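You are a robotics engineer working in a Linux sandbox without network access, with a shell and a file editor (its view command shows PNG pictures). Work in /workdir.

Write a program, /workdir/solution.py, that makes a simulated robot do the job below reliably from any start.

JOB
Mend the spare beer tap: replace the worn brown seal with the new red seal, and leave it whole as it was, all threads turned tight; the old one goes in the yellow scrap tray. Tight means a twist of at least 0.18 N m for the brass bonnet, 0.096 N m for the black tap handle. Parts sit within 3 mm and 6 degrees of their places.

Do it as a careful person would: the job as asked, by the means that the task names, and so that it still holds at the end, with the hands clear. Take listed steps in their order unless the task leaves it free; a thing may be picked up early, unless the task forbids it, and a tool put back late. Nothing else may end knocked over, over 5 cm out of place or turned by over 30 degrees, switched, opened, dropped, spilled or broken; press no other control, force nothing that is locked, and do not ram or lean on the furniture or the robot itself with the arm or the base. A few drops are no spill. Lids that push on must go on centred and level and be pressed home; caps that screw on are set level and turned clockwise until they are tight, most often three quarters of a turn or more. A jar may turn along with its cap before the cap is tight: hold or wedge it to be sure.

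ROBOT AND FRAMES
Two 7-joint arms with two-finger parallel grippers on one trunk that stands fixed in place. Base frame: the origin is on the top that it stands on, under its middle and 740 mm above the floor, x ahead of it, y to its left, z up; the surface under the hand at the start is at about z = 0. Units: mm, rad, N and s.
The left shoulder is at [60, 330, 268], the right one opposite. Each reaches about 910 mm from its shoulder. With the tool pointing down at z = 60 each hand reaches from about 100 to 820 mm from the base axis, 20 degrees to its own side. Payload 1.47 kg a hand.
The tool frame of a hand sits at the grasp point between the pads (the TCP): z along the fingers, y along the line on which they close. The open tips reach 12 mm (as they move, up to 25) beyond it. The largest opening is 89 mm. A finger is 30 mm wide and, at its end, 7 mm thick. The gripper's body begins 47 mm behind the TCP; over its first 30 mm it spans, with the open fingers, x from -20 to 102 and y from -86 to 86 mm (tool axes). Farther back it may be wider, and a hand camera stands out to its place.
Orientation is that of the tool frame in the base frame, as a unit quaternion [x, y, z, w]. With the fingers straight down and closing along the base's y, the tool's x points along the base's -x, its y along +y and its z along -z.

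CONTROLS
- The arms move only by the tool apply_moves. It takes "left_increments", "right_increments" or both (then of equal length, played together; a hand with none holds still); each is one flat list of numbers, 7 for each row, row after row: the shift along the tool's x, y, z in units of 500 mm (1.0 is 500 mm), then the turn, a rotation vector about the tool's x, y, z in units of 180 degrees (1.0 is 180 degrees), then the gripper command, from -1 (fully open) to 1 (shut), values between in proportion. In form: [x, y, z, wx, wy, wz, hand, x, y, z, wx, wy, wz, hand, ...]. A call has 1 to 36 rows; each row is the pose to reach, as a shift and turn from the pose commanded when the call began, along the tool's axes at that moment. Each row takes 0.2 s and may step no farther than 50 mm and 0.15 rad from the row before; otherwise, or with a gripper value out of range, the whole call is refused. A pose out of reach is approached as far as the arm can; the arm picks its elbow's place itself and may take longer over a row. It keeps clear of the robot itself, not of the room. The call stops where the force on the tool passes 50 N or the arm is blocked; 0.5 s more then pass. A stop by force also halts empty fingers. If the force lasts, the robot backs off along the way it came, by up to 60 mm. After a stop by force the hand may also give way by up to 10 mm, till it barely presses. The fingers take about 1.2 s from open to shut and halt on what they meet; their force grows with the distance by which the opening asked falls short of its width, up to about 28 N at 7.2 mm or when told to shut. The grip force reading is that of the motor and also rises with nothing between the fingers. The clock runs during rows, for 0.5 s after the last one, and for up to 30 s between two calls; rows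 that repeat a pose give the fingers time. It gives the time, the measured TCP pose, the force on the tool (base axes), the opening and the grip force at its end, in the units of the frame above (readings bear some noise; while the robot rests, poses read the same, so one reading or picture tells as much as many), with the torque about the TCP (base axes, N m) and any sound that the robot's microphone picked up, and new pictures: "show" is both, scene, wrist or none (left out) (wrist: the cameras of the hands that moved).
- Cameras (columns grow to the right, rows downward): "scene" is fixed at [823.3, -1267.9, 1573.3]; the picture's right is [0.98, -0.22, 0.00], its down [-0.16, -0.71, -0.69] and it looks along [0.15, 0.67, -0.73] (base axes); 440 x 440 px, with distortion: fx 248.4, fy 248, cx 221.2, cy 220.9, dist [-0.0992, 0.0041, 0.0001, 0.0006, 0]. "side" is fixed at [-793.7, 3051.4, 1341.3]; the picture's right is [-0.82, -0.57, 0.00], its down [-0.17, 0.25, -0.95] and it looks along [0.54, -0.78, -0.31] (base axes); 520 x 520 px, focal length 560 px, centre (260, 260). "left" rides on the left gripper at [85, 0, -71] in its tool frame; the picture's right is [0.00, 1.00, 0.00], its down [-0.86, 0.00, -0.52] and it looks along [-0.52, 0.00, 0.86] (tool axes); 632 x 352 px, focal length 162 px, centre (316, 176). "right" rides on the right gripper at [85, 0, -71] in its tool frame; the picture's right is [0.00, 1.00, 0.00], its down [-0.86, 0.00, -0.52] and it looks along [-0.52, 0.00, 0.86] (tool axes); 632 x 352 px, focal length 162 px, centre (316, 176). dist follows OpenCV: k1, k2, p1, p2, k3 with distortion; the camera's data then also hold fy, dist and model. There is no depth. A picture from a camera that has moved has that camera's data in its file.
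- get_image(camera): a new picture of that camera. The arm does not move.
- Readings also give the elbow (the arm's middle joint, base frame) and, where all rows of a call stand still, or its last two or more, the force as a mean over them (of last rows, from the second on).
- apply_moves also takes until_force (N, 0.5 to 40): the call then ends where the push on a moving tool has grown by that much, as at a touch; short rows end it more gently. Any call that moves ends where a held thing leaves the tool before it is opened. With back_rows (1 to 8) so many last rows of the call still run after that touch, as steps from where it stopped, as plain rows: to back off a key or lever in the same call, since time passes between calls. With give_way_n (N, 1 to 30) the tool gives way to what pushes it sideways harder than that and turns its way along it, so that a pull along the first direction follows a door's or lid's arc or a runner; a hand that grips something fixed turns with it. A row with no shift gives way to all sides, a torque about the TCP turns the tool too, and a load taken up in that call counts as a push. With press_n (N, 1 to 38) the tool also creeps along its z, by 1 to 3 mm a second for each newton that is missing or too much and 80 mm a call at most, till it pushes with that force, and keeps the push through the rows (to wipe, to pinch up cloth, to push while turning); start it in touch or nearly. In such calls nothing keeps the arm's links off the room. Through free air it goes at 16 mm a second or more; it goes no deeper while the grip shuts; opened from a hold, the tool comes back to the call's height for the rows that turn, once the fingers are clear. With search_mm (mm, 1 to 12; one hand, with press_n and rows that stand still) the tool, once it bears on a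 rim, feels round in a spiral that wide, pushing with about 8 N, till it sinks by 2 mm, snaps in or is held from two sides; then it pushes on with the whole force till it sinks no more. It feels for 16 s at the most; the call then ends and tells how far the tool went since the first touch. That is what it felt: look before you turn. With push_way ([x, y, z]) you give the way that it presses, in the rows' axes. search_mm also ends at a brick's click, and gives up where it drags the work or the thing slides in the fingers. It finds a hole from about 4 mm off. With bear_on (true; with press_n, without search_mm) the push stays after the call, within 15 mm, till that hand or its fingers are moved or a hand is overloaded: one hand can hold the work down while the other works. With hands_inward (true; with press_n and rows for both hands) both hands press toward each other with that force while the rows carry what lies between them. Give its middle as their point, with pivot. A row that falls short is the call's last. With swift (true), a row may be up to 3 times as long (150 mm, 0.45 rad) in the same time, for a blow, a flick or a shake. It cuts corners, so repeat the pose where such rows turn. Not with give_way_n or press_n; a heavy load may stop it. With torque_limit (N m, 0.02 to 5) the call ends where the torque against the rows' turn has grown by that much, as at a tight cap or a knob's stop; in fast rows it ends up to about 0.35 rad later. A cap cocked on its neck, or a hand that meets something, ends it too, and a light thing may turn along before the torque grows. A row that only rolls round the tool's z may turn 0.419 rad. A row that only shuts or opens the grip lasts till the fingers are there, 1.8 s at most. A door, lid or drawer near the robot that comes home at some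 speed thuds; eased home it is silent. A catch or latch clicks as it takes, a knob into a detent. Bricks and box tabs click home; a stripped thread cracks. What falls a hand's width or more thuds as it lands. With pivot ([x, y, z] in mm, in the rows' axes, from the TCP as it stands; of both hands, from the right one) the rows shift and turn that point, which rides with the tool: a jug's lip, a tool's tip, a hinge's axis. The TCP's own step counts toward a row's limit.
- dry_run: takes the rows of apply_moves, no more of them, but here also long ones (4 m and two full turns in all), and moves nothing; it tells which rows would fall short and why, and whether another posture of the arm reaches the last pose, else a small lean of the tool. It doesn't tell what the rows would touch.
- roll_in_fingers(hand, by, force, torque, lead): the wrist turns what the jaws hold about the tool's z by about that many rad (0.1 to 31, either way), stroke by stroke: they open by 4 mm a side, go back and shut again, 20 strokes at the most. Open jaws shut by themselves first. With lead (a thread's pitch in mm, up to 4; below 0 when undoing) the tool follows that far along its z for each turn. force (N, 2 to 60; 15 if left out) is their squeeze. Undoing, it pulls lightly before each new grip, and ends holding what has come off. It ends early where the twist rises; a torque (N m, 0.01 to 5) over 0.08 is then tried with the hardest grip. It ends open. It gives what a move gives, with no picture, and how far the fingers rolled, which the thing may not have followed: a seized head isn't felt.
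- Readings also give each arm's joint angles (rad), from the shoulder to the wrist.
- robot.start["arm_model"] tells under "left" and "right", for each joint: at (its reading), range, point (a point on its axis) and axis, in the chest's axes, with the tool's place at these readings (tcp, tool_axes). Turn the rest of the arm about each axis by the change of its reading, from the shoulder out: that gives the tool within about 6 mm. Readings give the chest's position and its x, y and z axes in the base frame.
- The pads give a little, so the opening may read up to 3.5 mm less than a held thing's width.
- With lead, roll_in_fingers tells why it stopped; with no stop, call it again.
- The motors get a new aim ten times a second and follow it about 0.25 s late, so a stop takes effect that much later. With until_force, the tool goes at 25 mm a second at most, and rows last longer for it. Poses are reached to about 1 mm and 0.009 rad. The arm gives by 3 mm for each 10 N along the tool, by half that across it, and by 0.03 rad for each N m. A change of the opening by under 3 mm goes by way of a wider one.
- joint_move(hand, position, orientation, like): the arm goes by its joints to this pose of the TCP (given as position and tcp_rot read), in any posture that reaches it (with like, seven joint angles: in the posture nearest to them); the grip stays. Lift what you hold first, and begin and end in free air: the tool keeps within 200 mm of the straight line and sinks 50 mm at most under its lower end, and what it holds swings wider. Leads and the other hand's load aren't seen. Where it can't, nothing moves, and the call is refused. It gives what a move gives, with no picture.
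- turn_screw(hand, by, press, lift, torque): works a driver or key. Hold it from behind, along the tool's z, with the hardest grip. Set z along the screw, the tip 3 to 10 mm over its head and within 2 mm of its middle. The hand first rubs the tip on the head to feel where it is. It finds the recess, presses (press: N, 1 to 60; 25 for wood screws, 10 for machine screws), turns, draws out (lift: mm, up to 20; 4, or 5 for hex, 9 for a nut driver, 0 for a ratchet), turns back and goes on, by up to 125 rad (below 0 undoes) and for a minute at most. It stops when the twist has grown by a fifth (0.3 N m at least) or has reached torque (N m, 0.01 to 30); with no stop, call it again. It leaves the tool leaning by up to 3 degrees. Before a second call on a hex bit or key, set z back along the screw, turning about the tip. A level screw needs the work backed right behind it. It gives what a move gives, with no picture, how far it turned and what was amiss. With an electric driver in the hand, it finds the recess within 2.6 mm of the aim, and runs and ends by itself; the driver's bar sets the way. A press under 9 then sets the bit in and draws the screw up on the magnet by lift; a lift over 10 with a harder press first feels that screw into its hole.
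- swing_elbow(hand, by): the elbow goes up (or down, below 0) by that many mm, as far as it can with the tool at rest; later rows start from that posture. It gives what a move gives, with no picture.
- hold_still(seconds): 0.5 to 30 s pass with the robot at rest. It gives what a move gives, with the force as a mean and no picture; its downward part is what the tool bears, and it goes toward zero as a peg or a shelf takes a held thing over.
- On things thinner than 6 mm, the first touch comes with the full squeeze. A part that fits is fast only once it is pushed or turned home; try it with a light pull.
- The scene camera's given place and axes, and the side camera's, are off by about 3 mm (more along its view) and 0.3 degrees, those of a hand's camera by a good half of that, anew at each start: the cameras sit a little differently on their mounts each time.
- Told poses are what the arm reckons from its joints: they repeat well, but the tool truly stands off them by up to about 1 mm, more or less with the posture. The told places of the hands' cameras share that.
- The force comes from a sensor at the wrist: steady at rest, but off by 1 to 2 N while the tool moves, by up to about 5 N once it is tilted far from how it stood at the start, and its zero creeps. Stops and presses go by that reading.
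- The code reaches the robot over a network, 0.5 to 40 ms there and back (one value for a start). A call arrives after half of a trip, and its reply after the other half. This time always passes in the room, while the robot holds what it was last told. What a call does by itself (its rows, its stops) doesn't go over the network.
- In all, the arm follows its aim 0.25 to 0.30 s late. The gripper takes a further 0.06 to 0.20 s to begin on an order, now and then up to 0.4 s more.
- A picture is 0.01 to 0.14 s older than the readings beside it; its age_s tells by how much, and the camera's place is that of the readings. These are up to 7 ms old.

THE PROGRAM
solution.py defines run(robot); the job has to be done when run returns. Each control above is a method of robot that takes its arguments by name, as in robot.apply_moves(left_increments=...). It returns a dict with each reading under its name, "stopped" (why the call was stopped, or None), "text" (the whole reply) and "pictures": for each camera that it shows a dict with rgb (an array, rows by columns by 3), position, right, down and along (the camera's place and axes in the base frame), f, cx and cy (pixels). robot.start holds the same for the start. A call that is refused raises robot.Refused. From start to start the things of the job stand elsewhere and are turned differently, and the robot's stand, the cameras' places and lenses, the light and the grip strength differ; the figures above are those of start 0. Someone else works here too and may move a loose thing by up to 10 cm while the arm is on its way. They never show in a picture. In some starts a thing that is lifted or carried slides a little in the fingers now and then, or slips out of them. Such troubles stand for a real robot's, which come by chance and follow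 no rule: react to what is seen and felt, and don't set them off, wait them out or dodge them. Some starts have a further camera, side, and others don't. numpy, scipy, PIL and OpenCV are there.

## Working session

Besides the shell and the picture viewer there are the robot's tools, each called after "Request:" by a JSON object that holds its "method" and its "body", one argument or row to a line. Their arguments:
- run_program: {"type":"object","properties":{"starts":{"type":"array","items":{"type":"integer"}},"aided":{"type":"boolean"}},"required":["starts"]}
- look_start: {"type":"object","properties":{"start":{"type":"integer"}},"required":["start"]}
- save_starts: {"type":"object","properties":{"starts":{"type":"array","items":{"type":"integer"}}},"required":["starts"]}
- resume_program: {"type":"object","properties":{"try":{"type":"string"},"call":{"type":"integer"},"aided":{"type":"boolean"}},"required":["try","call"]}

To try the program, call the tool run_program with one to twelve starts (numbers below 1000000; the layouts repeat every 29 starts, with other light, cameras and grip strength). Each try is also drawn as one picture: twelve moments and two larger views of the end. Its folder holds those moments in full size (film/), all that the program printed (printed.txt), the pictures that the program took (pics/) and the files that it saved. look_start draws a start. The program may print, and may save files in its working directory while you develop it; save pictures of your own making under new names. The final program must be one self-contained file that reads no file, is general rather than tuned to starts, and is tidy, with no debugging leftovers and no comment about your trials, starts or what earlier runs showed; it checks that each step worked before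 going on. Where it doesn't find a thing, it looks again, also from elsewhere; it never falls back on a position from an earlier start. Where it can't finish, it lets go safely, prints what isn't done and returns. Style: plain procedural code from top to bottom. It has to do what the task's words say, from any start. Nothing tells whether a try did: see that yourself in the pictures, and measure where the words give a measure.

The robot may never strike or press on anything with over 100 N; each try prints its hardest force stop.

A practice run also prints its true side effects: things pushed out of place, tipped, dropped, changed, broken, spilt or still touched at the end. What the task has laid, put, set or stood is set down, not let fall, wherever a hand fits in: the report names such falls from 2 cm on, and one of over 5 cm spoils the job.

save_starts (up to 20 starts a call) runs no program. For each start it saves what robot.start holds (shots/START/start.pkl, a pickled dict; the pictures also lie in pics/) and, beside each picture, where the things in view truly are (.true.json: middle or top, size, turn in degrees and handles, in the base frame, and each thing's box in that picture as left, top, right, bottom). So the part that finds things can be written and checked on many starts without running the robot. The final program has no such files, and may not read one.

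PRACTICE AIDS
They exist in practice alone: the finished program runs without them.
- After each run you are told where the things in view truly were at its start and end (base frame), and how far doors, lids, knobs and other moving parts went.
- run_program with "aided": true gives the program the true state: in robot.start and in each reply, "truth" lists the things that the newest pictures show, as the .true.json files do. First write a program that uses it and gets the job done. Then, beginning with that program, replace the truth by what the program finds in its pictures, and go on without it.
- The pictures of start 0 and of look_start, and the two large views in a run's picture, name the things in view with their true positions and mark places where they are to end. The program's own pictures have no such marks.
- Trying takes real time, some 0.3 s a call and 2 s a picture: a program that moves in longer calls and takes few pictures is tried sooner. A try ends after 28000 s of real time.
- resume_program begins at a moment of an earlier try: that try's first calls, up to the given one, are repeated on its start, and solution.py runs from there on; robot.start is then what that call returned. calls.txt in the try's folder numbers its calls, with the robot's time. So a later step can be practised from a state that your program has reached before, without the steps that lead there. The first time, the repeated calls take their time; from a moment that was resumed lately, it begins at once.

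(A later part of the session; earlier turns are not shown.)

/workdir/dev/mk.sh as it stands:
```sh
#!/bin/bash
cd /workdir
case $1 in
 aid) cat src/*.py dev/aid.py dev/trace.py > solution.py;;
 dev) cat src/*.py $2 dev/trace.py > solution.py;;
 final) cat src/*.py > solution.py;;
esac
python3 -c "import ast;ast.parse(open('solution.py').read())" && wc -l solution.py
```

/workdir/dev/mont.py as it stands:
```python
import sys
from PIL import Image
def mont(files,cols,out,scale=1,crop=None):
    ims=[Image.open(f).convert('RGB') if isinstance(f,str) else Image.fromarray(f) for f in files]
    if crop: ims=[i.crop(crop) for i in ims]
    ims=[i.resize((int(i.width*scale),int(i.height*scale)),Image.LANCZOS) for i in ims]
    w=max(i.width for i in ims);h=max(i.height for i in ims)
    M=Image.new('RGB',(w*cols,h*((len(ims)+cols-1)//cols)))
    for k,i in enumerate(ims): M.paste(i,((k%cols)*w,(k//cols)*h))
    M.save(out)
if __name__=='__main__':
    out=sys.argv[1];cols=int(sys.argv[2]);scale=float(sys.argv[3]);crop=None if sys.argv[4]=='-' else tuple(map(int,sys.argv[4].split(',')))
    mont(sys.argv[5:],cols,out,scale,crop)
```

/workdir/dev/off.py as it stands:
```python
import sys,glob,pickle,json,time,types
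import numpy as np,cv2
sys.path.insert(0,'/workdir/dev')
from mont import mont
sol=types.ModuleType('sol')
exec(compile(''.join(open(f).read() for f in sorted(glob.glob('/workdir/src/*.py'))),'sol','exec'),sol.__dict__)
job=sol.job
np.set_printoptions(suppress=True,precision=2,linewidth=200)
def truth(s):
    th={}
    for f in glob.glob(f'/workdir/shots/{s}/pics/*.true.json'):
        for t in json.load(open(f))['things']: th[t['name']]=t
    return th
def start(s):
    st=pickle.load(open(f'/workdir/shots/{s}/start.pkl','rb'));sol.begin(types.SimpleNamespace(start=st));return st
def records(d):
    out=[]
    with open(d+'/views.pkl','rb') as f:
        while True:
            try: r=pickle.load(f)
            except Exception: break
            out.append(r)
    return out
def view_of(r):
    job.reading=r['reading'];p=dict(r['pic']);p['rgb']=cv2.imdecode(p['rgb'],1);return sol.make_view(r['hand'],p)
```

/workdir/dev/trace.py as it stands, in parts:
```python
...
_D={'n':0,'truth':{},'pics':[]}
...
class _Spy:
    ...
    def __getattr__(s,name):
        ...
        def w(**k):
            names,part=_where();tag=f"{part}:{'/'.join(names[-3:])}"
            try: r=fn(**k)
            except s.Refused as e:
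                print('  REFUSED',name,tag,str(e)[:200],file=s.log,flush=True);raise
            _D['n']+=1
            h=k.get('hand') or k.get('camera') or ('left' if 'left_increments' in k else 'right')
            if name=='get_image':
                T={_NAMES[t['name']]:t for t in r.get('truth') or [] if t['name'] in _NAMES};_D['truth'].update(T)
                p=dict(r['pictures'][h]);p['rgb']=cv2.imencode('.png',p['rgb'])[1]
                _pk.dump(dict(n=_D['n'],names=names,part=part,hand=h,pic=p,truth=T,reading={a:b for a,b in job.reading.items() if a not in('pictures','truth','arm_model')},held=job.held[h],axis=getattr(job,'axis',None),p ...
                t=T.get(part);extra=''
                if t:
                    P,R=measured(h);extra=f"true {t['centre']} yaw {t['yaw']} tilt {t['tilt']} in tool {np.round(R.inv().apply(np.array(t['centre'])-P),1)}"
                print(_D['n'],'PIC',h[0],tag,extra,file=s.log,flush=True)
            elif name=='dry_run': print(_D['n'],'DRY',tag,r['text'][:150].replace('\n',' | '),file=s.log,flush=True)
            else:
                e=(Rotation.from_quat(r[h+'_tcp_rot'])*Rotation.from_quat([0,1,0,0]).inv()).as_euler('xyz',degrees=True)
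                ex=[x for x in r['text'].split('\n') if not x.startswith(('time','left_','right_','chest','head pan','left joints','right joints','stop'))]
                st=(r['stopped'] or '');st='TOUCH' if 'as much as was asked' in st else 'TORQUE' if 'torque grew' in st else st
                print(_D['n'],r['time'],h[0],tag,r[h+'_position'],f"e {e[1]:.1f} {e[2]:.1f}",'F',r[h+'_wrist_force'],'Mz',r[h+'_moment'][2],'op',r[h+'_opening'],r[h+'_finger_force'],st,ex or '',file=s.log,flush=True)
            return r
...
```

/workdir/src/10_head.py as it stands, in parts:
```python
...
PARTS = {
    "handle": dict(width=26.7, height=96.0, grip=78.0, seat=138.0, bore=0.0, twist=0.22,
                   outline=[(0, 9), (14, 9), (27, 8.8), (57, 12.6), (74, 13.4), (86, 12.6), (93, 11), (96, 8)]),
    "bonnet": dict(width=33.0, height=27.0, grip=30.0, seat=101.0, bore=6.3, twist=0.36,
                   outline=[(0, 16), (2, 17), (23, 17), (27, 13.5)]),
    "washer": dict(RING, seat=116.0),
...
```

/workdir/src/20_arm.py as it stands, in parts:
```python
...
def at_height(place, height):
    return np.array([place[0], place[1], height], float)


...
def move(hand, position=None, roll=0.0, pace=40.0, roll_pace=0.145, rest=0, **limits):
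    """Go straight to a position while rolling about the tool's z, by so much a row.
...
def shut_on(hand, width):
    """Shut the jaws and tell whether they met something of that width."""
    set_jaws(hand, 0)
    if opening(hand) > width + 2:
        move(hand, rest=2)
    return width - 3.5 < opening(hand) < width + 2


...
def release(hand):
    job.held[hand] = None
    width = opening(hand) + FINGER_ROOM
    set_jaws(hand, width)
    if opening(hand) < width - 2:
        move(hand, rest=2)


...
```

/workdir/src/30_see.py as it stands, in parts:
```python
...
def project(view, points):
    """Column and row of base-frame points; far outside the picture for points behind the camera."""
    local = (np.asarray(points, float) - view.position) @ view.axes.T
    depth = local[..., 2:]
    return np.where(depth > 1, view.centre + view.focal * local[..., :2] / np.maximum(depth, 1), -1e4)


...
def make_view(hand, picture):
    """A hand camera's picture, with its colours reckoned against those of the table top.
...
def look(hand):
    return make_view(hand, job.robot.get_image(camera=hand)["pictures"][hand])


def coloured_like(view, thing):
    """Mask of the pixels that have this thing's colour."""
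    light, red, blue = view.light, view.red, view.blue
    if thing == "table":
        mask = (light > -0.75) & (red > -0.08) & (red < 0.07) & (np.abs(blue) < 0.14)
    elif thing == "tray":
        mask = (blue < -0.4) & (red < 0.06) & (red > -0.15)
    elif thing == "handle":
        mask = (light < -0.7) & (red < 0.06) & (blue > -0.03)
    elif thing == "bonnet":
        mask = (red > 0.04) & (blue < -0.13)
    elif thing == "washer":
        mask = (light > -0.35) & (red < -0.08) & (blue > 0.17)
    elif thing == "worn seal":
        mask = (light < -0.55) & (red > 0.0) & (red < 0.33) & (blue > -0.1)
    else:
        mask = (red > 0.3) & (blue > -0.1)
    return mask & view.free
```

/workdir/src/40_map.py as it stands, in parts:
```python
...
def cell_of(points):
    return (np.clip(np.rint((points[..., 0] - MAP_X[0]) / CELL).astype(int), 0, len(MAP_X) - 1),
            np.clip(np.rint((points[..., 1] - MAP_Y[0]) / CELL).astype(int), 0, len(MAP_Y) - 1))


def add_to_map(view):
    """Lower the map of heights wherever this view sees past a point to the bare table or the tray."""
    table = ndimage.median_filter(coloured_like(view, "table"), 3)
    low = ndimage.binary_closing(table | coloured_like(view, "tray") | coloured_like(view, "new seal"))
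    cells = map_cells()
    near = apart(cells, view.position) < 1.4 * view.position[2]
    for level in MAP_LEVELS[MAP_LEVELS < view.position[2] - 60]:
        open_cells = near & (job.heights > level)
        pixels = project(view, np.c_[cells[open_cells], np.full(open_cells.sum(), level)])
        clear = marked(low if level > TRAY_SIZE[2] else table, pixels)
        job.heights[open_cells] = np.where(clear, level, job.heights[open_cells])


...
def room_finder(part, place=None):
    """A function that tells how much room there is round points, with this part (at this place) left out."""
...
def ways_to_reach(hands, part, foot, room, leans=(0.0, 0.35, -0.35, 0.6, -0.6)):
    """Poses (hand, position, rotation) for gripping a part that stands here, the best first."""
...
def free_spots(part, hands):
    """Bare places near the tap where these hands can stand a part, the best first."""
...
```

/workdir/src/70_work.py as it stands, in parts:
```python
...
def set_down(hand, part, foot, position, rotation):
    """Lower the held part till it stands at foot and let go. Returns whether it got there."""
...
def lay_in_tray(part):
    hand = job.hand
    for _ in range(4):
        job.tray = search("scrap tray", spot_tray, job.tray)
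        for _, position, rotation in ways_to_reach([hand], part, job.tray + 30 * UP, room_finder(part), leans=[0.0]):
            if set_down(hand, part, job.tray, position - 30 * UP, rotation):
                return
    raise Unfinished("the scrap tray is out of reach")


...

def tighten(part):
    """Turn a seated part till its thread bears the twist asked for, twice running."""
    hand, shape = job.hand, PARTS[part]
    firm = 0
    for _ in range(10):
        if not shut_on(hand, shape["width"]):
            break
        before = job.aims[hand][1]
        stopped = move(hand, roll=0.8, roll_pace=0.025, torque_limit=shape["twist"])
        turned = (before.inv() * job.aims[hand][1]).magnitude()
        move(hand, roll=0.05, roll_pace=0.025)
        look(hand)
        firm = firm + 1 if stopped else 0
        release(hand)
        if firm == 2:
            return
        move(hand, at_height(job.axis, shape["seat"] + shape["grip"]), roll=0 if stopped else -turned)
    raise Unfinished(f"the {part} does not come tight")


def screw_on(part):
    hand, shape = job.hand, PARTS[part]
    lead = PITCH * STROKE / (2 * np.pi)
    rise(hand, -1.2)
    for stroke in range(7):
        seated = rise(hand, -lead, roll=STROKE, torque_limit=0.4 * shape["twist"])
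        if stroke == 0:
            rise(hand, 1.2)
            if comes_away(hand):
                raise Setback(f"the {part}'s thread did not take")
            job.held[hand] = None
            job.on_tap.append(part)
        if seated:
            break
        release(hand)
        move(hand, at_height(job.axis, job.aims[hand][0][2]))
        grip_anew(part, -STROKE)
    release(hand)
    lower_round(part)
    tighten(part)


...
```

```bash
cd /workdir; cat > dev/an.py <<'E'
from off import *
import re
from scipy.spatial.transform import Rotation
for d in sorted(sum([glob.glob(f'/workdir/runs/{a}') for a in sys.argv[1:]],[]),key=lambda d:(d.split('_')[0],int(d.split('start')[1]))):
    R=records(d);out=[];last={}
    for r in R:
        h=r['hand'];P=np.array(r['reading'][h+'_position']);Q=Rotation.from_quat(r['reading'][h+'_tcp_rot'])
        for n,t in r['truth'].items():
            c=np.array(t.get('centre',t.get('top')))
            if n==r['held']:
                sh=sol.PARTS[n];e=Q.inv().apply(c-P)-[0,0,sh['grip']-sh['height']/2]
                if np.abs(e).max()>1.6 or t['tilt']>1: out.append(f"#{r['n']} {n} inhand {np.round(e,1)} tilt {t['tilt']}")
                last.pop(n,None)
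            else:
                if n in last and np.linalg.norm(c-last[n])>3: out.append(f"#{r['n']} {n} MOVED {last[n]}->{c} during {r['part']}:{r['names'][-2]}")
                last[n]=c
        last.pop(r['held'],None)
    print(d.split('/')[-1],R[-1]['hand'],*out,sep='\n   ' if out else ' ')
E
cd dev; python3 an.py '012*' '013*'; cd ..; for s in 8 11; do echo == $s; grep "worn seal" runs/013_start$s/trace.txt | tail -n 22 | cut -c1-200 | head -12; done
```

```text
012_start0
   right
   #221 new seal MOVED [410.  71.   4.]->[427. 133.   4.] during new seal:pick_up
012_start1 right
013_start2 left
013_start3 right
013_start4
   left
   #148 bonnet MOVED [279. 170.  14.]->[334. 182.  14.] during bonnet:calib
013_start5
   left
   #231 new seal inhand [ 0.6  0.6 -2.9] tilt 1
013_start6
   left
   #148 bonnet MOVED [330. 350.  14.]->[247. 337.  14.] during bonnet:calib
   #305 bonnet inhand [8.6 0.1 1.5] tilt 0
013_start7
   right
   #220 new seal inhand [ 0.1 -0.9  0. ] tilt 2
   #337 handle inhand [ 1.8  0.1 -0.1] tilt 0
013_start8 right
013_start9
   left
   #193 worn seal inhand [-0.9  0.2 -0.7] tilt 2
   #196 worn seal inhand [ 1.   0.2 -1. ] tilt 2
   #335 handle inhand [ 0.6 -1.8 -0.2] tilt 1
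013_start10
   right
   #131 bonnet inhand [-0.   0.3  4.6] tilt 0
013_start11 right
013_start12
   right
   #232 new seal inhand [10.6  0.4  0.8] tilt 0
013_start13
   left
   #193 worn seal inhand [0.5 0.6 0.2] tilt 2
   #196 worn seal inhand [-0.6 -0.1  0.1] tilt 2
== 8
194 353.0 r worn seal:take_off/lower_round/withdraw [299.7, -210.5, 289.8] e 0.1 -33.2 F [0.1, 0.4, -0.3] Mz 0.0 op 34.0 0.0  
195 354.3 r worn seal:take_off/lower_round/set_jaws [299.8, -210.4, 290.2] e 0.1 -33.2 F [-0.3, 0.3, -0.1] Mz 0.0 op 35.2 0.0  
196 357.5 r worn seal:go_over_tap/travel/swing_to [279.7, 89.6, 289.6] e 0.1 -117.7 F [-0.1, 0.6, -0.4] Mz -0.01 op 35.2 0.0  
197 359.0 r worn seal:take_off/lower_round/go_over_tap [280.2, 89.5, 290.0] e 0.1 -176.0 F [-0.3, 0.6, 0.1] Mz -0.01 op 35.2 0.1  
198 360.8 r worn seal:take_off/lower_round/go_over_tap [280.0, 89.6, 165.4] e 0.1 -176.0 F [0.1, 0.3, -0.1] Mz 0.0 op 35.2 0.1  
199 PIC r worn seal:take_off/lower_round/look true [280.0, 90.0, 112.0] yaw -90.0 tilt 0 in tool [-0.1 -0.4 53.4]
200 363.2 r worn seal:take_off/lower_round [280.1, 89.7, 134.5] e 0.1 -176.0 F [0.1, 0.1, -0.2] Mz 0.0 op 35.2 0.0  
201 364.4 r worn seal:take_off/shut_on/set_jaws [280.1, 89.7, 134.5] e 0.1 -176.0 F [0.0, 0.6, 0.1] Mz -0.01 op 22.4 27.7  
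202 368.4 r worn seal:take_off [279.5, 89.7, 185.7] e 0.1 -176.0 F [-0.1, 0.5, -0.2] Mz 0.0 op 22.4 28.1  
203 PIC r worn seal:take_off/look true [280.0, 90.0, 163.0] yaw -90.0 tilt 0 in tool [ 0.5 -0.2 22.7]
204 369.9 r worn seal:travel/swing_to/withdraw [279.9, 89.1, 290.6] e 0.1 -176.0 F [0.0, 0.4, -0.4] Mz 0.0 op 22.4 27.6  
205 372.1 r worn seal:look_round/travel/swing_to [280.1, 90.0, 309.8] e -0.2 110.6 F [0.3, 0.2, -0.6] Mz 0.0 op 22.4 28.3  
== 11
208 357.3 r worn seal:take_off/lower_round/withdraw [310.1, 260.3, 290.6] e -0.0 7.1 F [0.1, -0.6, 0.5] Mz 0.0 op 35.2 0.1  
209 358.0 r worn seal:take_off/lower_round/set_jaws [310.3, 260.4, 290.0] e 0.0 7.1 F [0.0, -0.2, 0.3] Mz 0.0 op 35.2 0.1  
210 361.1 r worn seal:go_over_tap/travel/swing_to [329.9, 39.8, 289.6] e 0.1 -126.3 F [0.0, 0.0, 0.8] Mz 0.0 op 35.2 0.0  
211 362.4 r worn seal:take_off/lower_round/go_over_tap [330.3, 40.3, 289.8] e 0.1 -179.9 F [0.0, 0.2, 0.5] Mz 0.0 op 35.2 0.0  
212 364.2 r worn seal:take_off/lower_round/go_over_tap [330.3, 39.2, 165.4] e 0.0 -179.9 F [0.1, -0.2, 0.4] Mz 0.0 op 35.2 0.1  
213 PIC r worn seal:take_off/lower_round/look true [330.0, 40.0, 112.0] yaw -91.0 tilt 0 in tool [-0.3 -0.6 53.4]
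214 366.5 r worn seal:take_off/lower_round [330.1, 39.4, 134.2] e 0.0 -179.8 F [0.2, -0.1, 0.3] Mz 0.0 op 35.2 0.1  
215 367.9 r worn seal:take_off/shut_on/set_jaws [330.3, 39.7, 134.3] e 0.0 -179.8 F [-0.1, 0.1, 0.7] Mz 0.0 op 22.4 27.9  
216 371.8 r worn seal:take_off [330.0, 40.3, 185.4] e 0.0 -179.8 F [-0.2, 0.3, -0.3] Mz 0.0 op 22.4 27.6  
217 PIC r worn seal:take_off/look true [330.0, 40.0, 164.0] yaw -91.0 tilt 1 in tool [-0.   0.4 21.4]
218 373.1 r worn seal:travel/swing_to/withdraw [329.8, 40.0, 290.0] e 0.0 -179.8 F [-0.2, 0.0, 0.5] Mz 0.0 op 22.4 28.0  
219 375.4 r worn seal:look_round/travel/swing_to [330.2, 40.1, 310.3] e 0.0 102.0 F [-0.1, -0.2, 0.0] Mz 0.0 op 22.4 27.7  
```

```bash
cd /workdir; for s in 4 6; do echo == $s; grep "bonnet" runs/013_start$s/trace.txt | grep "put_on\|tighten" | grep -v "grip_anew\|go_over\|release" | cut -c1-160 ; done; grep -h -o "\[['\"].*" runs/013*/trace.txt | sort | uniq -c | sort -rn | head
```

```text
== 4
284 PIC l bonnet:put_on/look true [280.0, -10.0, 185.0] yaw 95.0 tilt 1 in tool [ 0.8  0.5 16.7]
285 481.1 l bonnet:put_on [279.6, -10.3, 181.6] e -0.1 -94.6 F [0.4, -0.3, -0.9] Mz 0.01 op 33.2 27.5  
286 481.8 l bonnet:put_on/lower_onto_stem [279.6, -10.3, 181.9] e -0.1 -94.6 F [0.3, 0.0, -1.0] Mz 0.01 op 33.2 28.0  
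287 488.9 l bonnet:put_on/lower_onto_stem [279.7, -10.4, 135.7] e -0.1 -94.6 F [0.4, 0.0, -0.1] Mz 0.01 op 33.2 28.0 TOUCH 
288 489.7 l bonnet:put_on/screw_on [279.7, -10.4, 135.7] e -0.1 -94.6 F [-0.5, 0.8, 2.2] Mz 0.01 op 33.2 27.7  
289 497.2 l bonnet:put_on/screw_on [279.6, -10.4, 134.2] e 0.0 -19.7 F [-0.3, 0.9, 2.7] Mz 0.04 op 32.8 28.3  
290 498.0 l bonnet:put_on/screw_on [279.6, -10.4, 134.2] e -0.0 -19.8 F [0.6, 0.0, 0.1] Mz -0.02 op 32.8 28.2  
291 499.2 l bonnet:put_on/screw_on/comes_away [279.6, -10.3, 134.3] e -0.0 -19.7 F [2.5, -3.0, -6.8] Mz -0.02 op 32.8 28.1  
292 499.9 l bonnet:put_on/screw_on/comes_away [279.6, -10.4, 134.2] e -0.0 -19.7 F [0.9, -0.8, -3.2] Mz -0.02 op 32.8 28.1  
294 501.9 l bonnet:put_on/screw_on [279.6, -10.3, 134.2] e -0.0 -19.7 F [0.3, -0.2, -0.5] Mz 0.01 op 46.0 0.2  
297 514.0 l bonnet:put_on/screw_on [279.9, -10.6, 133.4] e -0.2 -19.7 F [0.1, -0.5, -0.1] Mz -0.03 op 33.6 28.3  
299 516.0 l bonnet:put_on/screw_on [279.9, -10.6, 133.4] e -0.2 -19.7 F [0.2, -0.3, 0.1] Mz 0.0 op 46.8 0.0  
302 527.9 l bonnet:put_on/screw_on [279.5, -10.6, 132.0] e 0.2 -19.6 F [0.4, -0.3, -0.3] Mz -0.02 op 32.8 27.9  
304 529.8 l bonnet:put_on/screw_on [279.5, -10.6, 132.0] e 0.2 -19.6 F [0.4, -0.2, 0.0] Mz 0.0 op 46.0 0.0  
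307 540.6 l bonnet:put_on/screw_on [279.8, -10.6, 130.7] e 0.1 34.6 F [1.0, -0.3, -0.4] Mz -0.11 op 33.6 27.5 TORQUE 
314 551.8 l bonnet:put_on/screw_on/lower_round [279.8, -10.6, 131.0] e 0.1 122.8 F [0.5, -0.4, -0.2] Mz 0.0 op 46.8 0.1  
315 553.4 l bonnet:tighten/shut_on/set_jaws [279.8, -10.6, 131.1] e 0.1 122.8 F [0.5, -0.3, -0.1] Mz 0.06 op 33.6 27.9  
316 559.5 l bonnet:put_on/screw_on/tighten [279.8, -10.9, 131.0] e 0.1 99.0 F [0.8, 0.2, -0.3] Mz 0.15 op 32.3 27.7 TORQUE 
317 560.5 l bonnet:put_on/screw_on/tighten [279.8, -10.9, 131.0] e 0.1 97.1 F [-0.3, -0.7, -0.1] Mz 0.42 op 32.3 27.9  
318 PIC l bonnet:screw_on/tighten/look true [280.0, -10.0, 114.0] yaw 83.0 tilt 0 in tool [-0.9 -0.3 17. ]
320 562.5 l bonnet:put_on/screw_on/tighten [279.8, -11.0, 131.0] e 0.1 96.5 F [0.3, -0.2, -0.4] Mz 0.01 op 44.7 0.0  
321 563.6 l bonnet:tighten/shut_on/set_jaws [279.8, -11.0, 131.1] e 0.1 96.5 F [0.2, 0.1, -0.2] Mz -0.16 op 32.3 27.7  
322 565.4 l bonnet:put_on/screw_on/tighten [279.8, -11.0, 131.0] e 0.2 93.0 F [0.1, 0.3, 0.3] Mz -0.15 op 32.3 27.6 TORQUE 
323 566.4 l bonnet:put_on/screw_on/tighten [279.8, -11.0, 131.0] e 0.2 91.2 F [-0.5, -0.4, -0.3] Mz 0.55 op 32.8 28.1  
324 PIC l bonnet:screw_on/tighten/look true [280.0, -10.0, 114.0] yaw 79.0 tilt 0 in tool [-1.1 -0.2 17. ]
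326 568.9 l bonnet:put_on [280.0, -10.8, 176.4] e 0.2 90.2 F [0.4, -0.1, -0.2] Mz 0.0 op 46.0 0.0  
327 PIC l bonnet:put_on/look true [280.0, -10.0, 114.0] yaw 78.0 tilt 0 in tool [-1.1  0.1 62.4]
== 6
336 PIC l bonnet:put_on/look true [330.0, 90.0, 185.0] yaw 32.0 tilt 0 in tool [ 0.1 -0.4 16.9]
337 532.9 l bonnet:put_on [330.2, 90.1, 181.6] e 0.0 -79.4 F [-0.3, 0.7, -0.4] Mz 0.01 op 33.2 28.0  
338 533.6 l bonnet:put_on/lower_onto_stem [330.3, 90.2, 181.9] e 0.0 -79.4 F [-0.3, 0.5, -0.4] Mz 0.02 op 33.2 27.8  
339 540.5 l bonnet:put_on/lower_onto_stem [330.3, 90.0, 135.8] e 0.0 -78.9 F [-0.1, 0.9, 0.7] Mz 0.01 op 33.2 27.4 TOUCH 
340 541.3 l bonnet:put_on/screw_on [330.3, 90.0, 135.8] e 0.0 -78.9 F [-1.2, 1.6, 3.2] Mz 0.01 op 33.2 27.9  
341 548.8 l bonnet:put_on/screw_on [330.0, 90.0, 134.4] e -0.0 -4.0 F [-1.5, 0.9, 3.4] Mz 0.04 op 33.2 28.1  
342 549.5 l bonnet:put_on/screw_on [330.0, 90.0, 134.4] e -0.0 -4.0 F [-0.4, 0.1, 0.7] Mz -0.02 op 33.2 28.1  
343 550.7 l bonnet:put_on/screw_on/comes_away [330.0, 90.1, 134.4] e -0.0 -3.9 F [2.7, -2.4, -6.3] Mz 0.01 op 33.2 28.2  
344 551.4 l bonnet:put_on/screw_on/comes_away [330.0, 90.0, 134.4] e -0.0 -3.9 F [-0.3, 0.5, 0.2] Mz 0.01 op 33.2 28.1  
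346 553.3 l bonnet:put_on/screw_on [330.0, 90.0, 134.4] e -0.0 -4.4 F [-0.1, 0.5, 0.2] Mz 0.01 op 46.4 0.1  
349 565.3 l bonnet:put_on/screw_on [329.9, 90.0, 133.0] e -0.2 -4.1 F [0.1, 1.1, 0.2] Mz 0.03 op 33.2 28.3  
351 567.2 l bonnet:put_on/screw_on [329.9, 90.0, 132.9] e -0.2 -4.1 F [-0.2, 0.6, 0.3] Mz 0.0 op 46.4 0.1  
354 579.0 l bonnet:put_on/screw_on [330.1, 90.1, 132.5] e -0.0 -4.4 F [-0.1, 0.9, 0.3] Mz 0.03 op 33.2 28.2  
356 580.8 l bonnet:put_on/screw_on [330.1, 90.1, 132.5] e -0.0 -4.2 F [-0.3, 0.4, 0.2] Mz 0.0 op 46.4 0.0  
359 591.6 l bonnet:put_on/screw_on [330.3, 89.8, 131.1] e -0.1 54.6 F [-0.8, 0.4, 0.4] Mz -0.06 op 32.8 27.9 TORQUE 
366 602.9 l bonnet:put_on/screw_on/lower_round [330.1, 90.3, 130.6] e 0.0 138.2 F [-0.4, 0.3, 0.2] Mz 0.01 op 46.0 0.0  
367 604.2 l bonnet:tighten/shut_on/set_jaws [330.0, 90.3, 130.7] e 0.0 138.3 F [-0.8, 0.2, 0.6] Mz -0.03 op 32.8 28.0  
368 609.6 l bonnet:put_on/screw_on/tighten [330.0, 90.3, 130.6] e 0.0 123.2 F [0.1, 0.4, 0.2] Mz 0.09 op 32.8 27.2 TORQUE 
369 610.5 l bonnet:put_on/screw_on/tighten [330.0, 90.3, 130.6] e 0.0 121.3 F [-1.1, -0.2, 0.5] Mz 0.24 op 32.8 28.0  
370 PIC l bonnet:screw_on/tighten/look true [330.0, 90.0, 114.0] yaw 19.0 tilt 0 in tool [ 0.3  0.2 16.6]
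372 612.4 l bonnet:put_on/screw_on/tighten [330.0, 90.3, 130.5] e 0.0 120.7 F [-0.2, 0.3, 0.3] Mz 0.01 op 46.0 0.1  
373 614.5 l bonnet:tighten/shut_on/set_jaws [330.0, 90.4, 130.6] e -0.1 120.9 F [-1.0, 2.9, 0.4] Mz 0.21 op 32.8 27.8  
374 615.5 l bonnet:put_on/screw_on/tighten [330.3, 89.8, 130.6] e -0.3 120.5 F [-0.7, 0.8, 0.2] Mz 0.03 op 32.8 27.7 TORQUE 
375 617.2 l bonnet:put_on/screw_on/tighten [330.1, 90.3, 130.6] e -0.1 118.2 F [-1.6, 0.9, 2.8] Mz 0.28 op 32.8 27.4  
376 PIC l bonnet:screw_on/tighten/look true [330.0, 90.0, 114.0] yaw 18.0 tilt 0 in tool [ 0.2  0.2 16.6]
378 619.7 l bonnet:put_on [329.8, 90.5, 175.3] e -0.1 117.7 F [0.0, 0.4, 0.3] Mz 0.0 op 46.4 0.0  
379 PIC l bonnet:put_on/look true [330.0, 90.0, 114.0] yaw 18.0 tilt 0 in tool [ 0.6 -0.  61.3]
```

```bash
cd /workdir/dev; cat >> off.py <<'E'
def rundir(s,pat='01[23]'): return sorted(glob.glob(f'/workdir/runs/{pat}_start{s}'))[-1]
def mapped(s,pat='01[23]'):
    st=start(s%29);R=records(rundir(s,pat));V=[sol.make_view(h,st['pictures'][h]) for h in sol.HANDS]
    V+=[view_of(r) for r in R if 'find_tap' in r['names']]
    job.axis=np.array(truth(s%29)['brass bonnet']['centre'][:2]);job.to_column=np.array([1.,0]);job.hand=R[-1]['hand']
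    for v in V: sol.add_to_map(v)
    return R,V
def mapim(z=3):
    im=cv2.applyColorMap((np.sqrt(job.heights/270)*255).astype(np.uint8),cv2.COLORMAP_TURBO)
    i,j=sol.cell_of(job.axis);im[i,j]=255
    for p in job.places.values(): im[sol.cell_of(p)]=(255,0,255)
    j=max(j,100)
    return cv2.resize(im[:150,j-100:j+100,::-1][::-1,::-1].copy(),None,fx=z,fy=z,interpolation=0)
E
cat mont.py; cat > t5.py <<'E'
from off import *
R,V=mapped(10);job.places['new seal']=np.array([320,-10,0.])
from PIL import Image
Image.fromarray(mapim(4)).save('/workdir/view/a.png')
mont([v.rgb for v in V[2:]],2,'/workdir/view/b.png',1.2)
E
python3 t5.py; grep -A3 "^226\|^22[89]\|^23[01]" ../runs/013_start5/trace.txt | cut -c1-170 | head -14
```

```text
import sys
from PIL import Image
def mont(files,cols,out,scale=1,crop=None):
    ims=[Image.open(f).convert('RGB') if isinstance(f,str) else Image.fromarray(f) for f in files]
    if crop: ims=[i.crop(crop) for i in ims]
    ims=[i.resize((int(i.width*scale),int(i.height*scale)),Image.LANCZOS) for i in ims]
    w=max(i.width for i in ims);h=max(i.height for i in ims)
    M=Image.new('RGB',(w*cols,h*((len(ims)+cols-1)//cols)))
    for k,i in enumerate(ims): M.paste(i,((k%cols)*w,(k//cols)*h))
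    M.save(out)
if __name__=='__main__':
    out=sys.argv[1];cols=int(sys.argv[2]);scale=float(sys.argv[3]);crop=None if sys.argv[4]=='-' else tuple(map(int,sys.argv[4].split(',')))
    mont(sys.argv[5:],cols,out,scale,crop)
226 PIC l new seal:pick_up/look true [392.0, 47.0, 35.0] yaw -48.0 tilt 1 in tool [ 0.8  0.6 21.8]
227 386.5 l new seal:travel/swing_to/withdraw [390.9, 47.5, 290.4] e -0.0 -115.6 F [-0.6, 0.0, 0.0] Mz 0.0 op 20.7 27.4  
228 389.3 l new seal:go_over_tap/travel/swing_to [329.2, -59.7, 289.8] e 0.2 124.6 F [-0.5, 0.1, -0.1] Mz 0.0 op 20.7 27.8  
229 390.6 l new seal:put_on/go_over_tap [329.2, -59.5, 289.7] e 0.0 179.8 F [-0.6, -0.1, 0.1] Mz -0.01 op 20.7 28.0  
230 392.2 l new seal:put_on/go_over_tap [329.4, -59.4, 198.7] e -0.1 179.9 F [-0.5, 0.1, 0.1] Mz -0.01 op 20.7 28.1  
231 PIC l new seal:put_on/look true [330.0, -60.0, 179.0] yaw -112.0 tilt 1 in tool [ 0.6  0.6 19.7]
232 393.8 l new seal:put_on [329.4, -59.7, 178.6] e -0.1 179.9 F [-0.2, 0.2, 0.4] Mz 0.01 op 20.7 27.9  
233 394.5 l new seal:put_on/lower_onto_stem [329.4, -59.7, 178.8] e -0.1 179.9 F [-0.3, 0.0, 0.1] Mz 0.01 op 20.7 27.5  
234 401.5 l new seal:put_on/lower_onto_stem [329.5, -60.1, 132.7] e -0.1 179.9 F [-1.0, 1.3, 2.7] Mz 0.01 op 20.7 27.9  
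```

View /workdir/view/a.png

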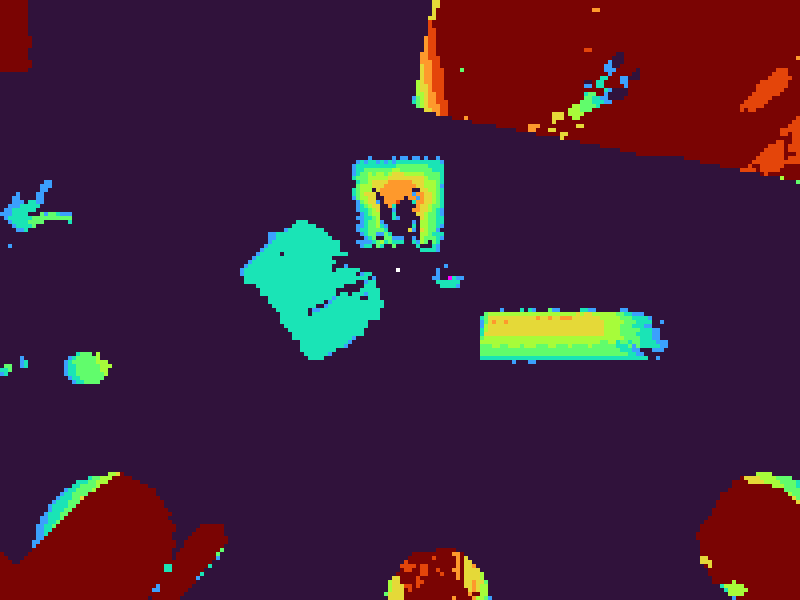

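View /workdir/view/b.png

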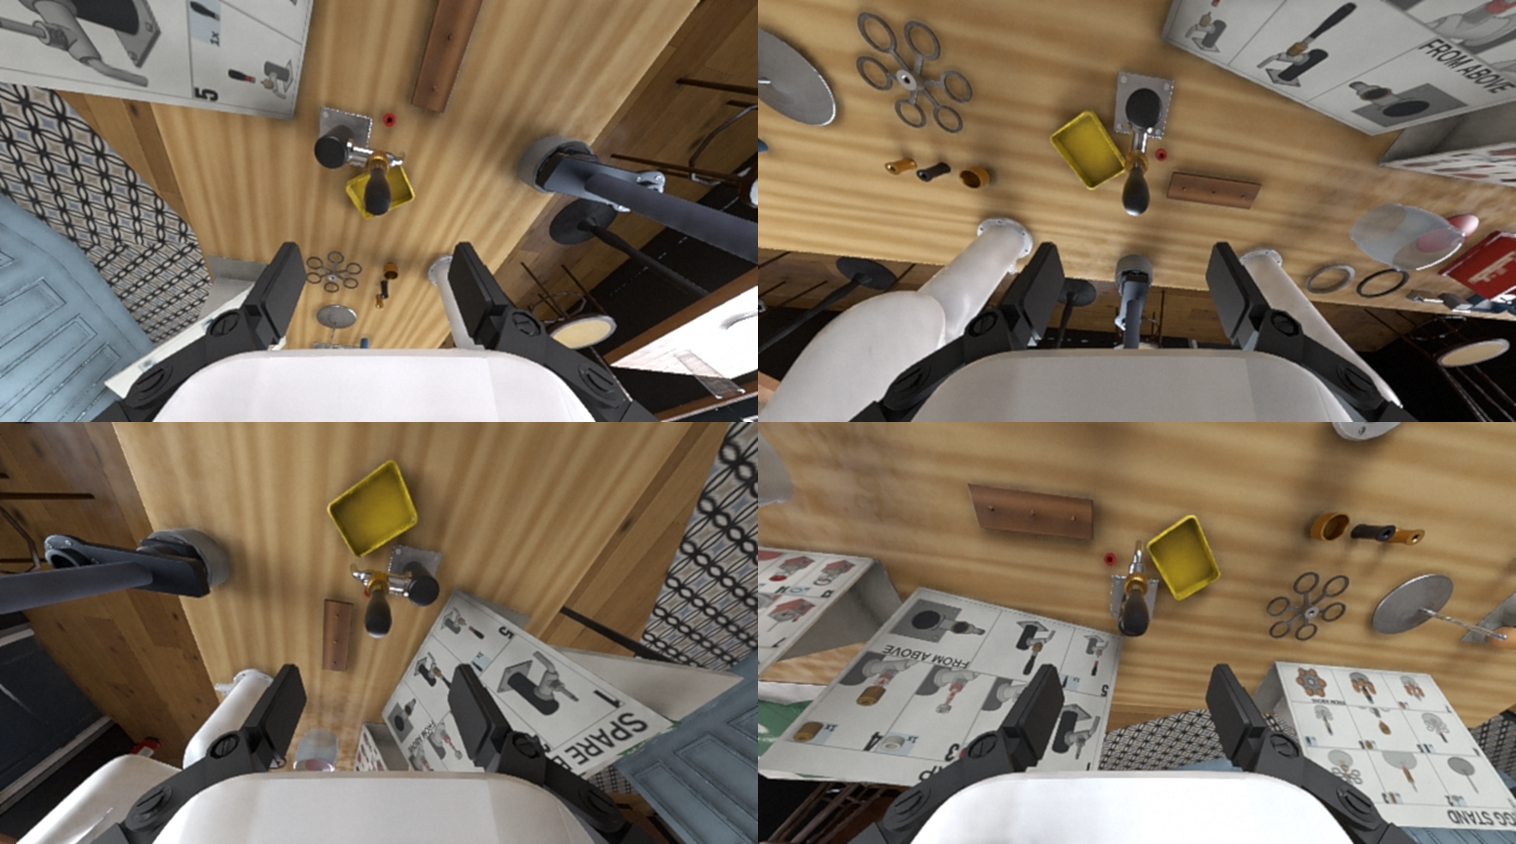

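```bash
cd /workdir/dev; cat > t6.py <<'E'
from off import *
ims=[]
for s in (0,3,5,9):
    start(s);R=records(rundir(s))
    for r in R:
        if r['names'][-2] in('pick_up','put_on') and r['part'] in r['truth']:
            z=r['reading'][r['hand']+'_position'][2]
            if r['names'][-2]=='pick_up' and (r['held'] or z>{'handle':130}.get(r['part'],70)): continue
            if r['names'][-2]=='put_on' and not r['held']: continue
            v=view_of(r);c=sol.project(v,r['truth'][r['part']]['centre'])
            ims.append(cv2.getRectSubPix(v.rgb,(90,120),(float(round(c[0]))+.5,float(round(c[1]))+.5)))
print(len(ims))
mont(ims,8,'/workdir/view/a.png',2.2)
E
python3 t6.py
```

```text
32
```

View /workdir/view/a.png

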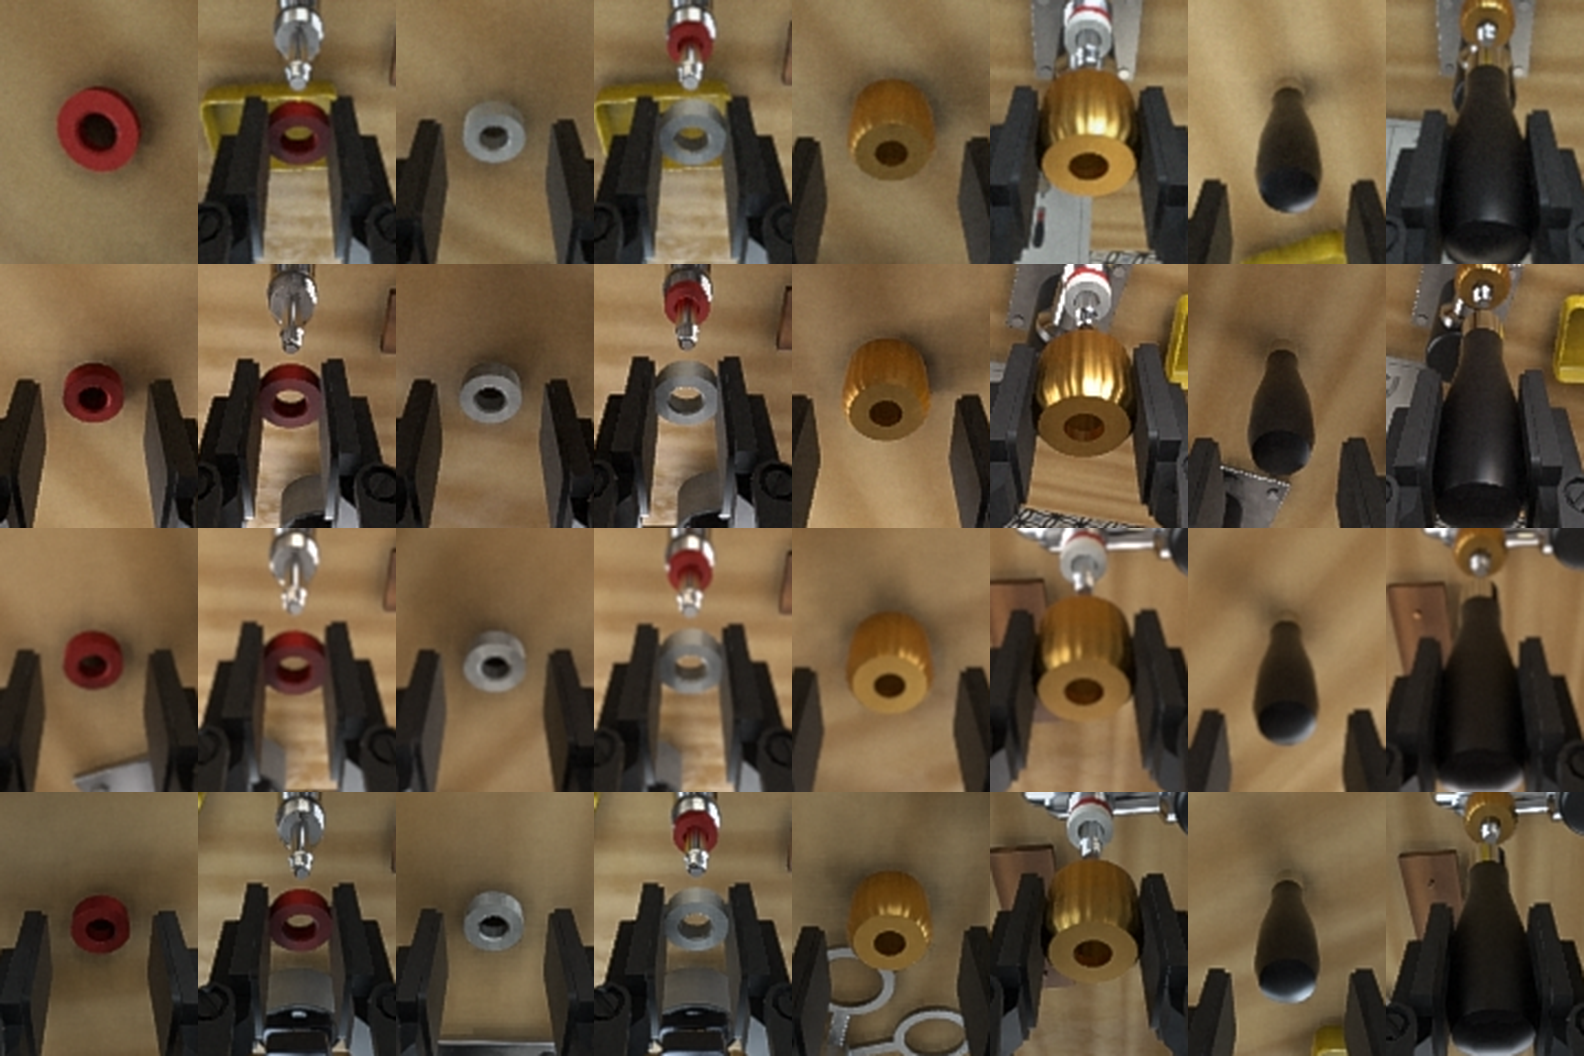

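```bash
cd /workdir && python3 - <<'E'
import re
def sub(f,a,b):
    s=open(f).read();assert a in s,(f,a[:40]);open(f,'w').write(s.replace(a,b))
sub('src/30_see.py','''    elif thing == "handle":''','''    elif thing == "peg board":
        mask = (light > -0.9) & (red > 0.06) & (red < 0.22) & (np.abs(blue) < 0.14)
    elif thing == "handle":''')
sub('src/40_map.py','''    low = ndimage.binary_closing(table | coloured_like(view, "tray") | coloured_like(view, "new seal"))''',
'''    low = np.any([coloured_like(view, thing) for thing in ("table", "tray", "peg board", "new seal")], axis=0)
    low = ndimage.median_filter(low, 3)''')
sub('src/70_work.py','''room_finder(part), leans=[0.0]):
            if set_down(hand, part, job.tray''','''room_finder(part)):
            if set_down(hand, part, job.tray''')
s=open('src/70_work.py').read()
a=s.index('def tighten(');b=s.index('def screw_on(')
s=s[:a]+'''def tighten(part):
    """Turn a seated part in small steps till the wrist, at rest, feels the thread bear the twist."""
    hand, shape = job.hand, PARTS[part]
    zero = job.reading[hand + "_moment"][2]
    shut_on(hand, shape["width"])
    borne = 0.0
    for _ in range(40):
        move(hand, roll=0.04 if borne < 0.6 * shape["twist"] else 0.015)
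        borne = job.reading[hand + "_moment"][2] - zero
        if borne > shape["twist"]:
            break
    look(hand)
    for _ in range(3):
        job.reading = job.robot.hold_still(seconds=0.5)
    release(hand)


'''+s[b:]
open('src/70_work.py','w').write(s)
sub('src/10_head.py','twist=0.22','twist=0.2')
sub('src/10_head.py','twist=0.36','twist=0.4')
sub('dev/trace.py',"""or ('left' if 'left_increments' in k else 'right')""","""or ('left' if 'left_increments' in k else 'right' if 'right_increments' in k else _D.get('h','right'));_D['h']=h""")
E
cd dev; cat > t5.py <<'E'
from off import *
ims=[]
for s in range(14):
    R,V=mapped(s);th=truth(s);foot=sol.at_height(th['new red seal']['centre'],0);job.places['new seal']=foot;job.on_tap=[];job.tray=np.array(th['scrap tray']['top'])
    for p in('handle','bonnet','washer'): job.places[p]=next(sol.free_spots(p,[job.hand]))
    w=next(sol.ways_to_reach(sorted(sol.HANDS,key=lambda h:h!=job.hand),'new seal',foot,sol.room_finder('new seal',foot)),None)
    w2=next(sol.ways_to_reach([job.hand],'worn seal',job.tray+30*sol.UP,sol.room_finder('worn seal')),None)
    print(s,job.hand,[x and (x[0][0],round(x[2].apply([0,0,1])[2],2).item()) for x in (w,w2)])
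    ims.append(mapim(2))
mont(ims[:12],4,'/workdir/view/a.png')
E
python3 t5.py; cd ..; dev/mk.sh aid
```

```text
0 right [('r', -1.0), ('r', -1.0)]
1 right [('r', -1.0), ('r', -1.0)]
2 left [('l', -1.0), ('l', -1.0)]
3 right [('r', -1.0), ('r', -1.0)]
4 left [('l', -1.0), ('l', -1.0)]
5 left [('l', -1.0), ('l', -1.0)]
6 left [('l', -1.0), ('l', -1.0)]
7 right [('r', -1.0), ('r', -1.0)]
8 right [('r', -1.0), ('r', -1.0)]
9 left [('l', -1.0), ('l', -1.0)]
10 right [('r', -0.94), ('r', -1.0)]
11 right [('r', -1.0), ('r', -1.0)]
12 right [('l', -1.0), ('r', -1.0)]
13 left [('l', -1.0), ('l', -1.0)]
1008 solution.py
```

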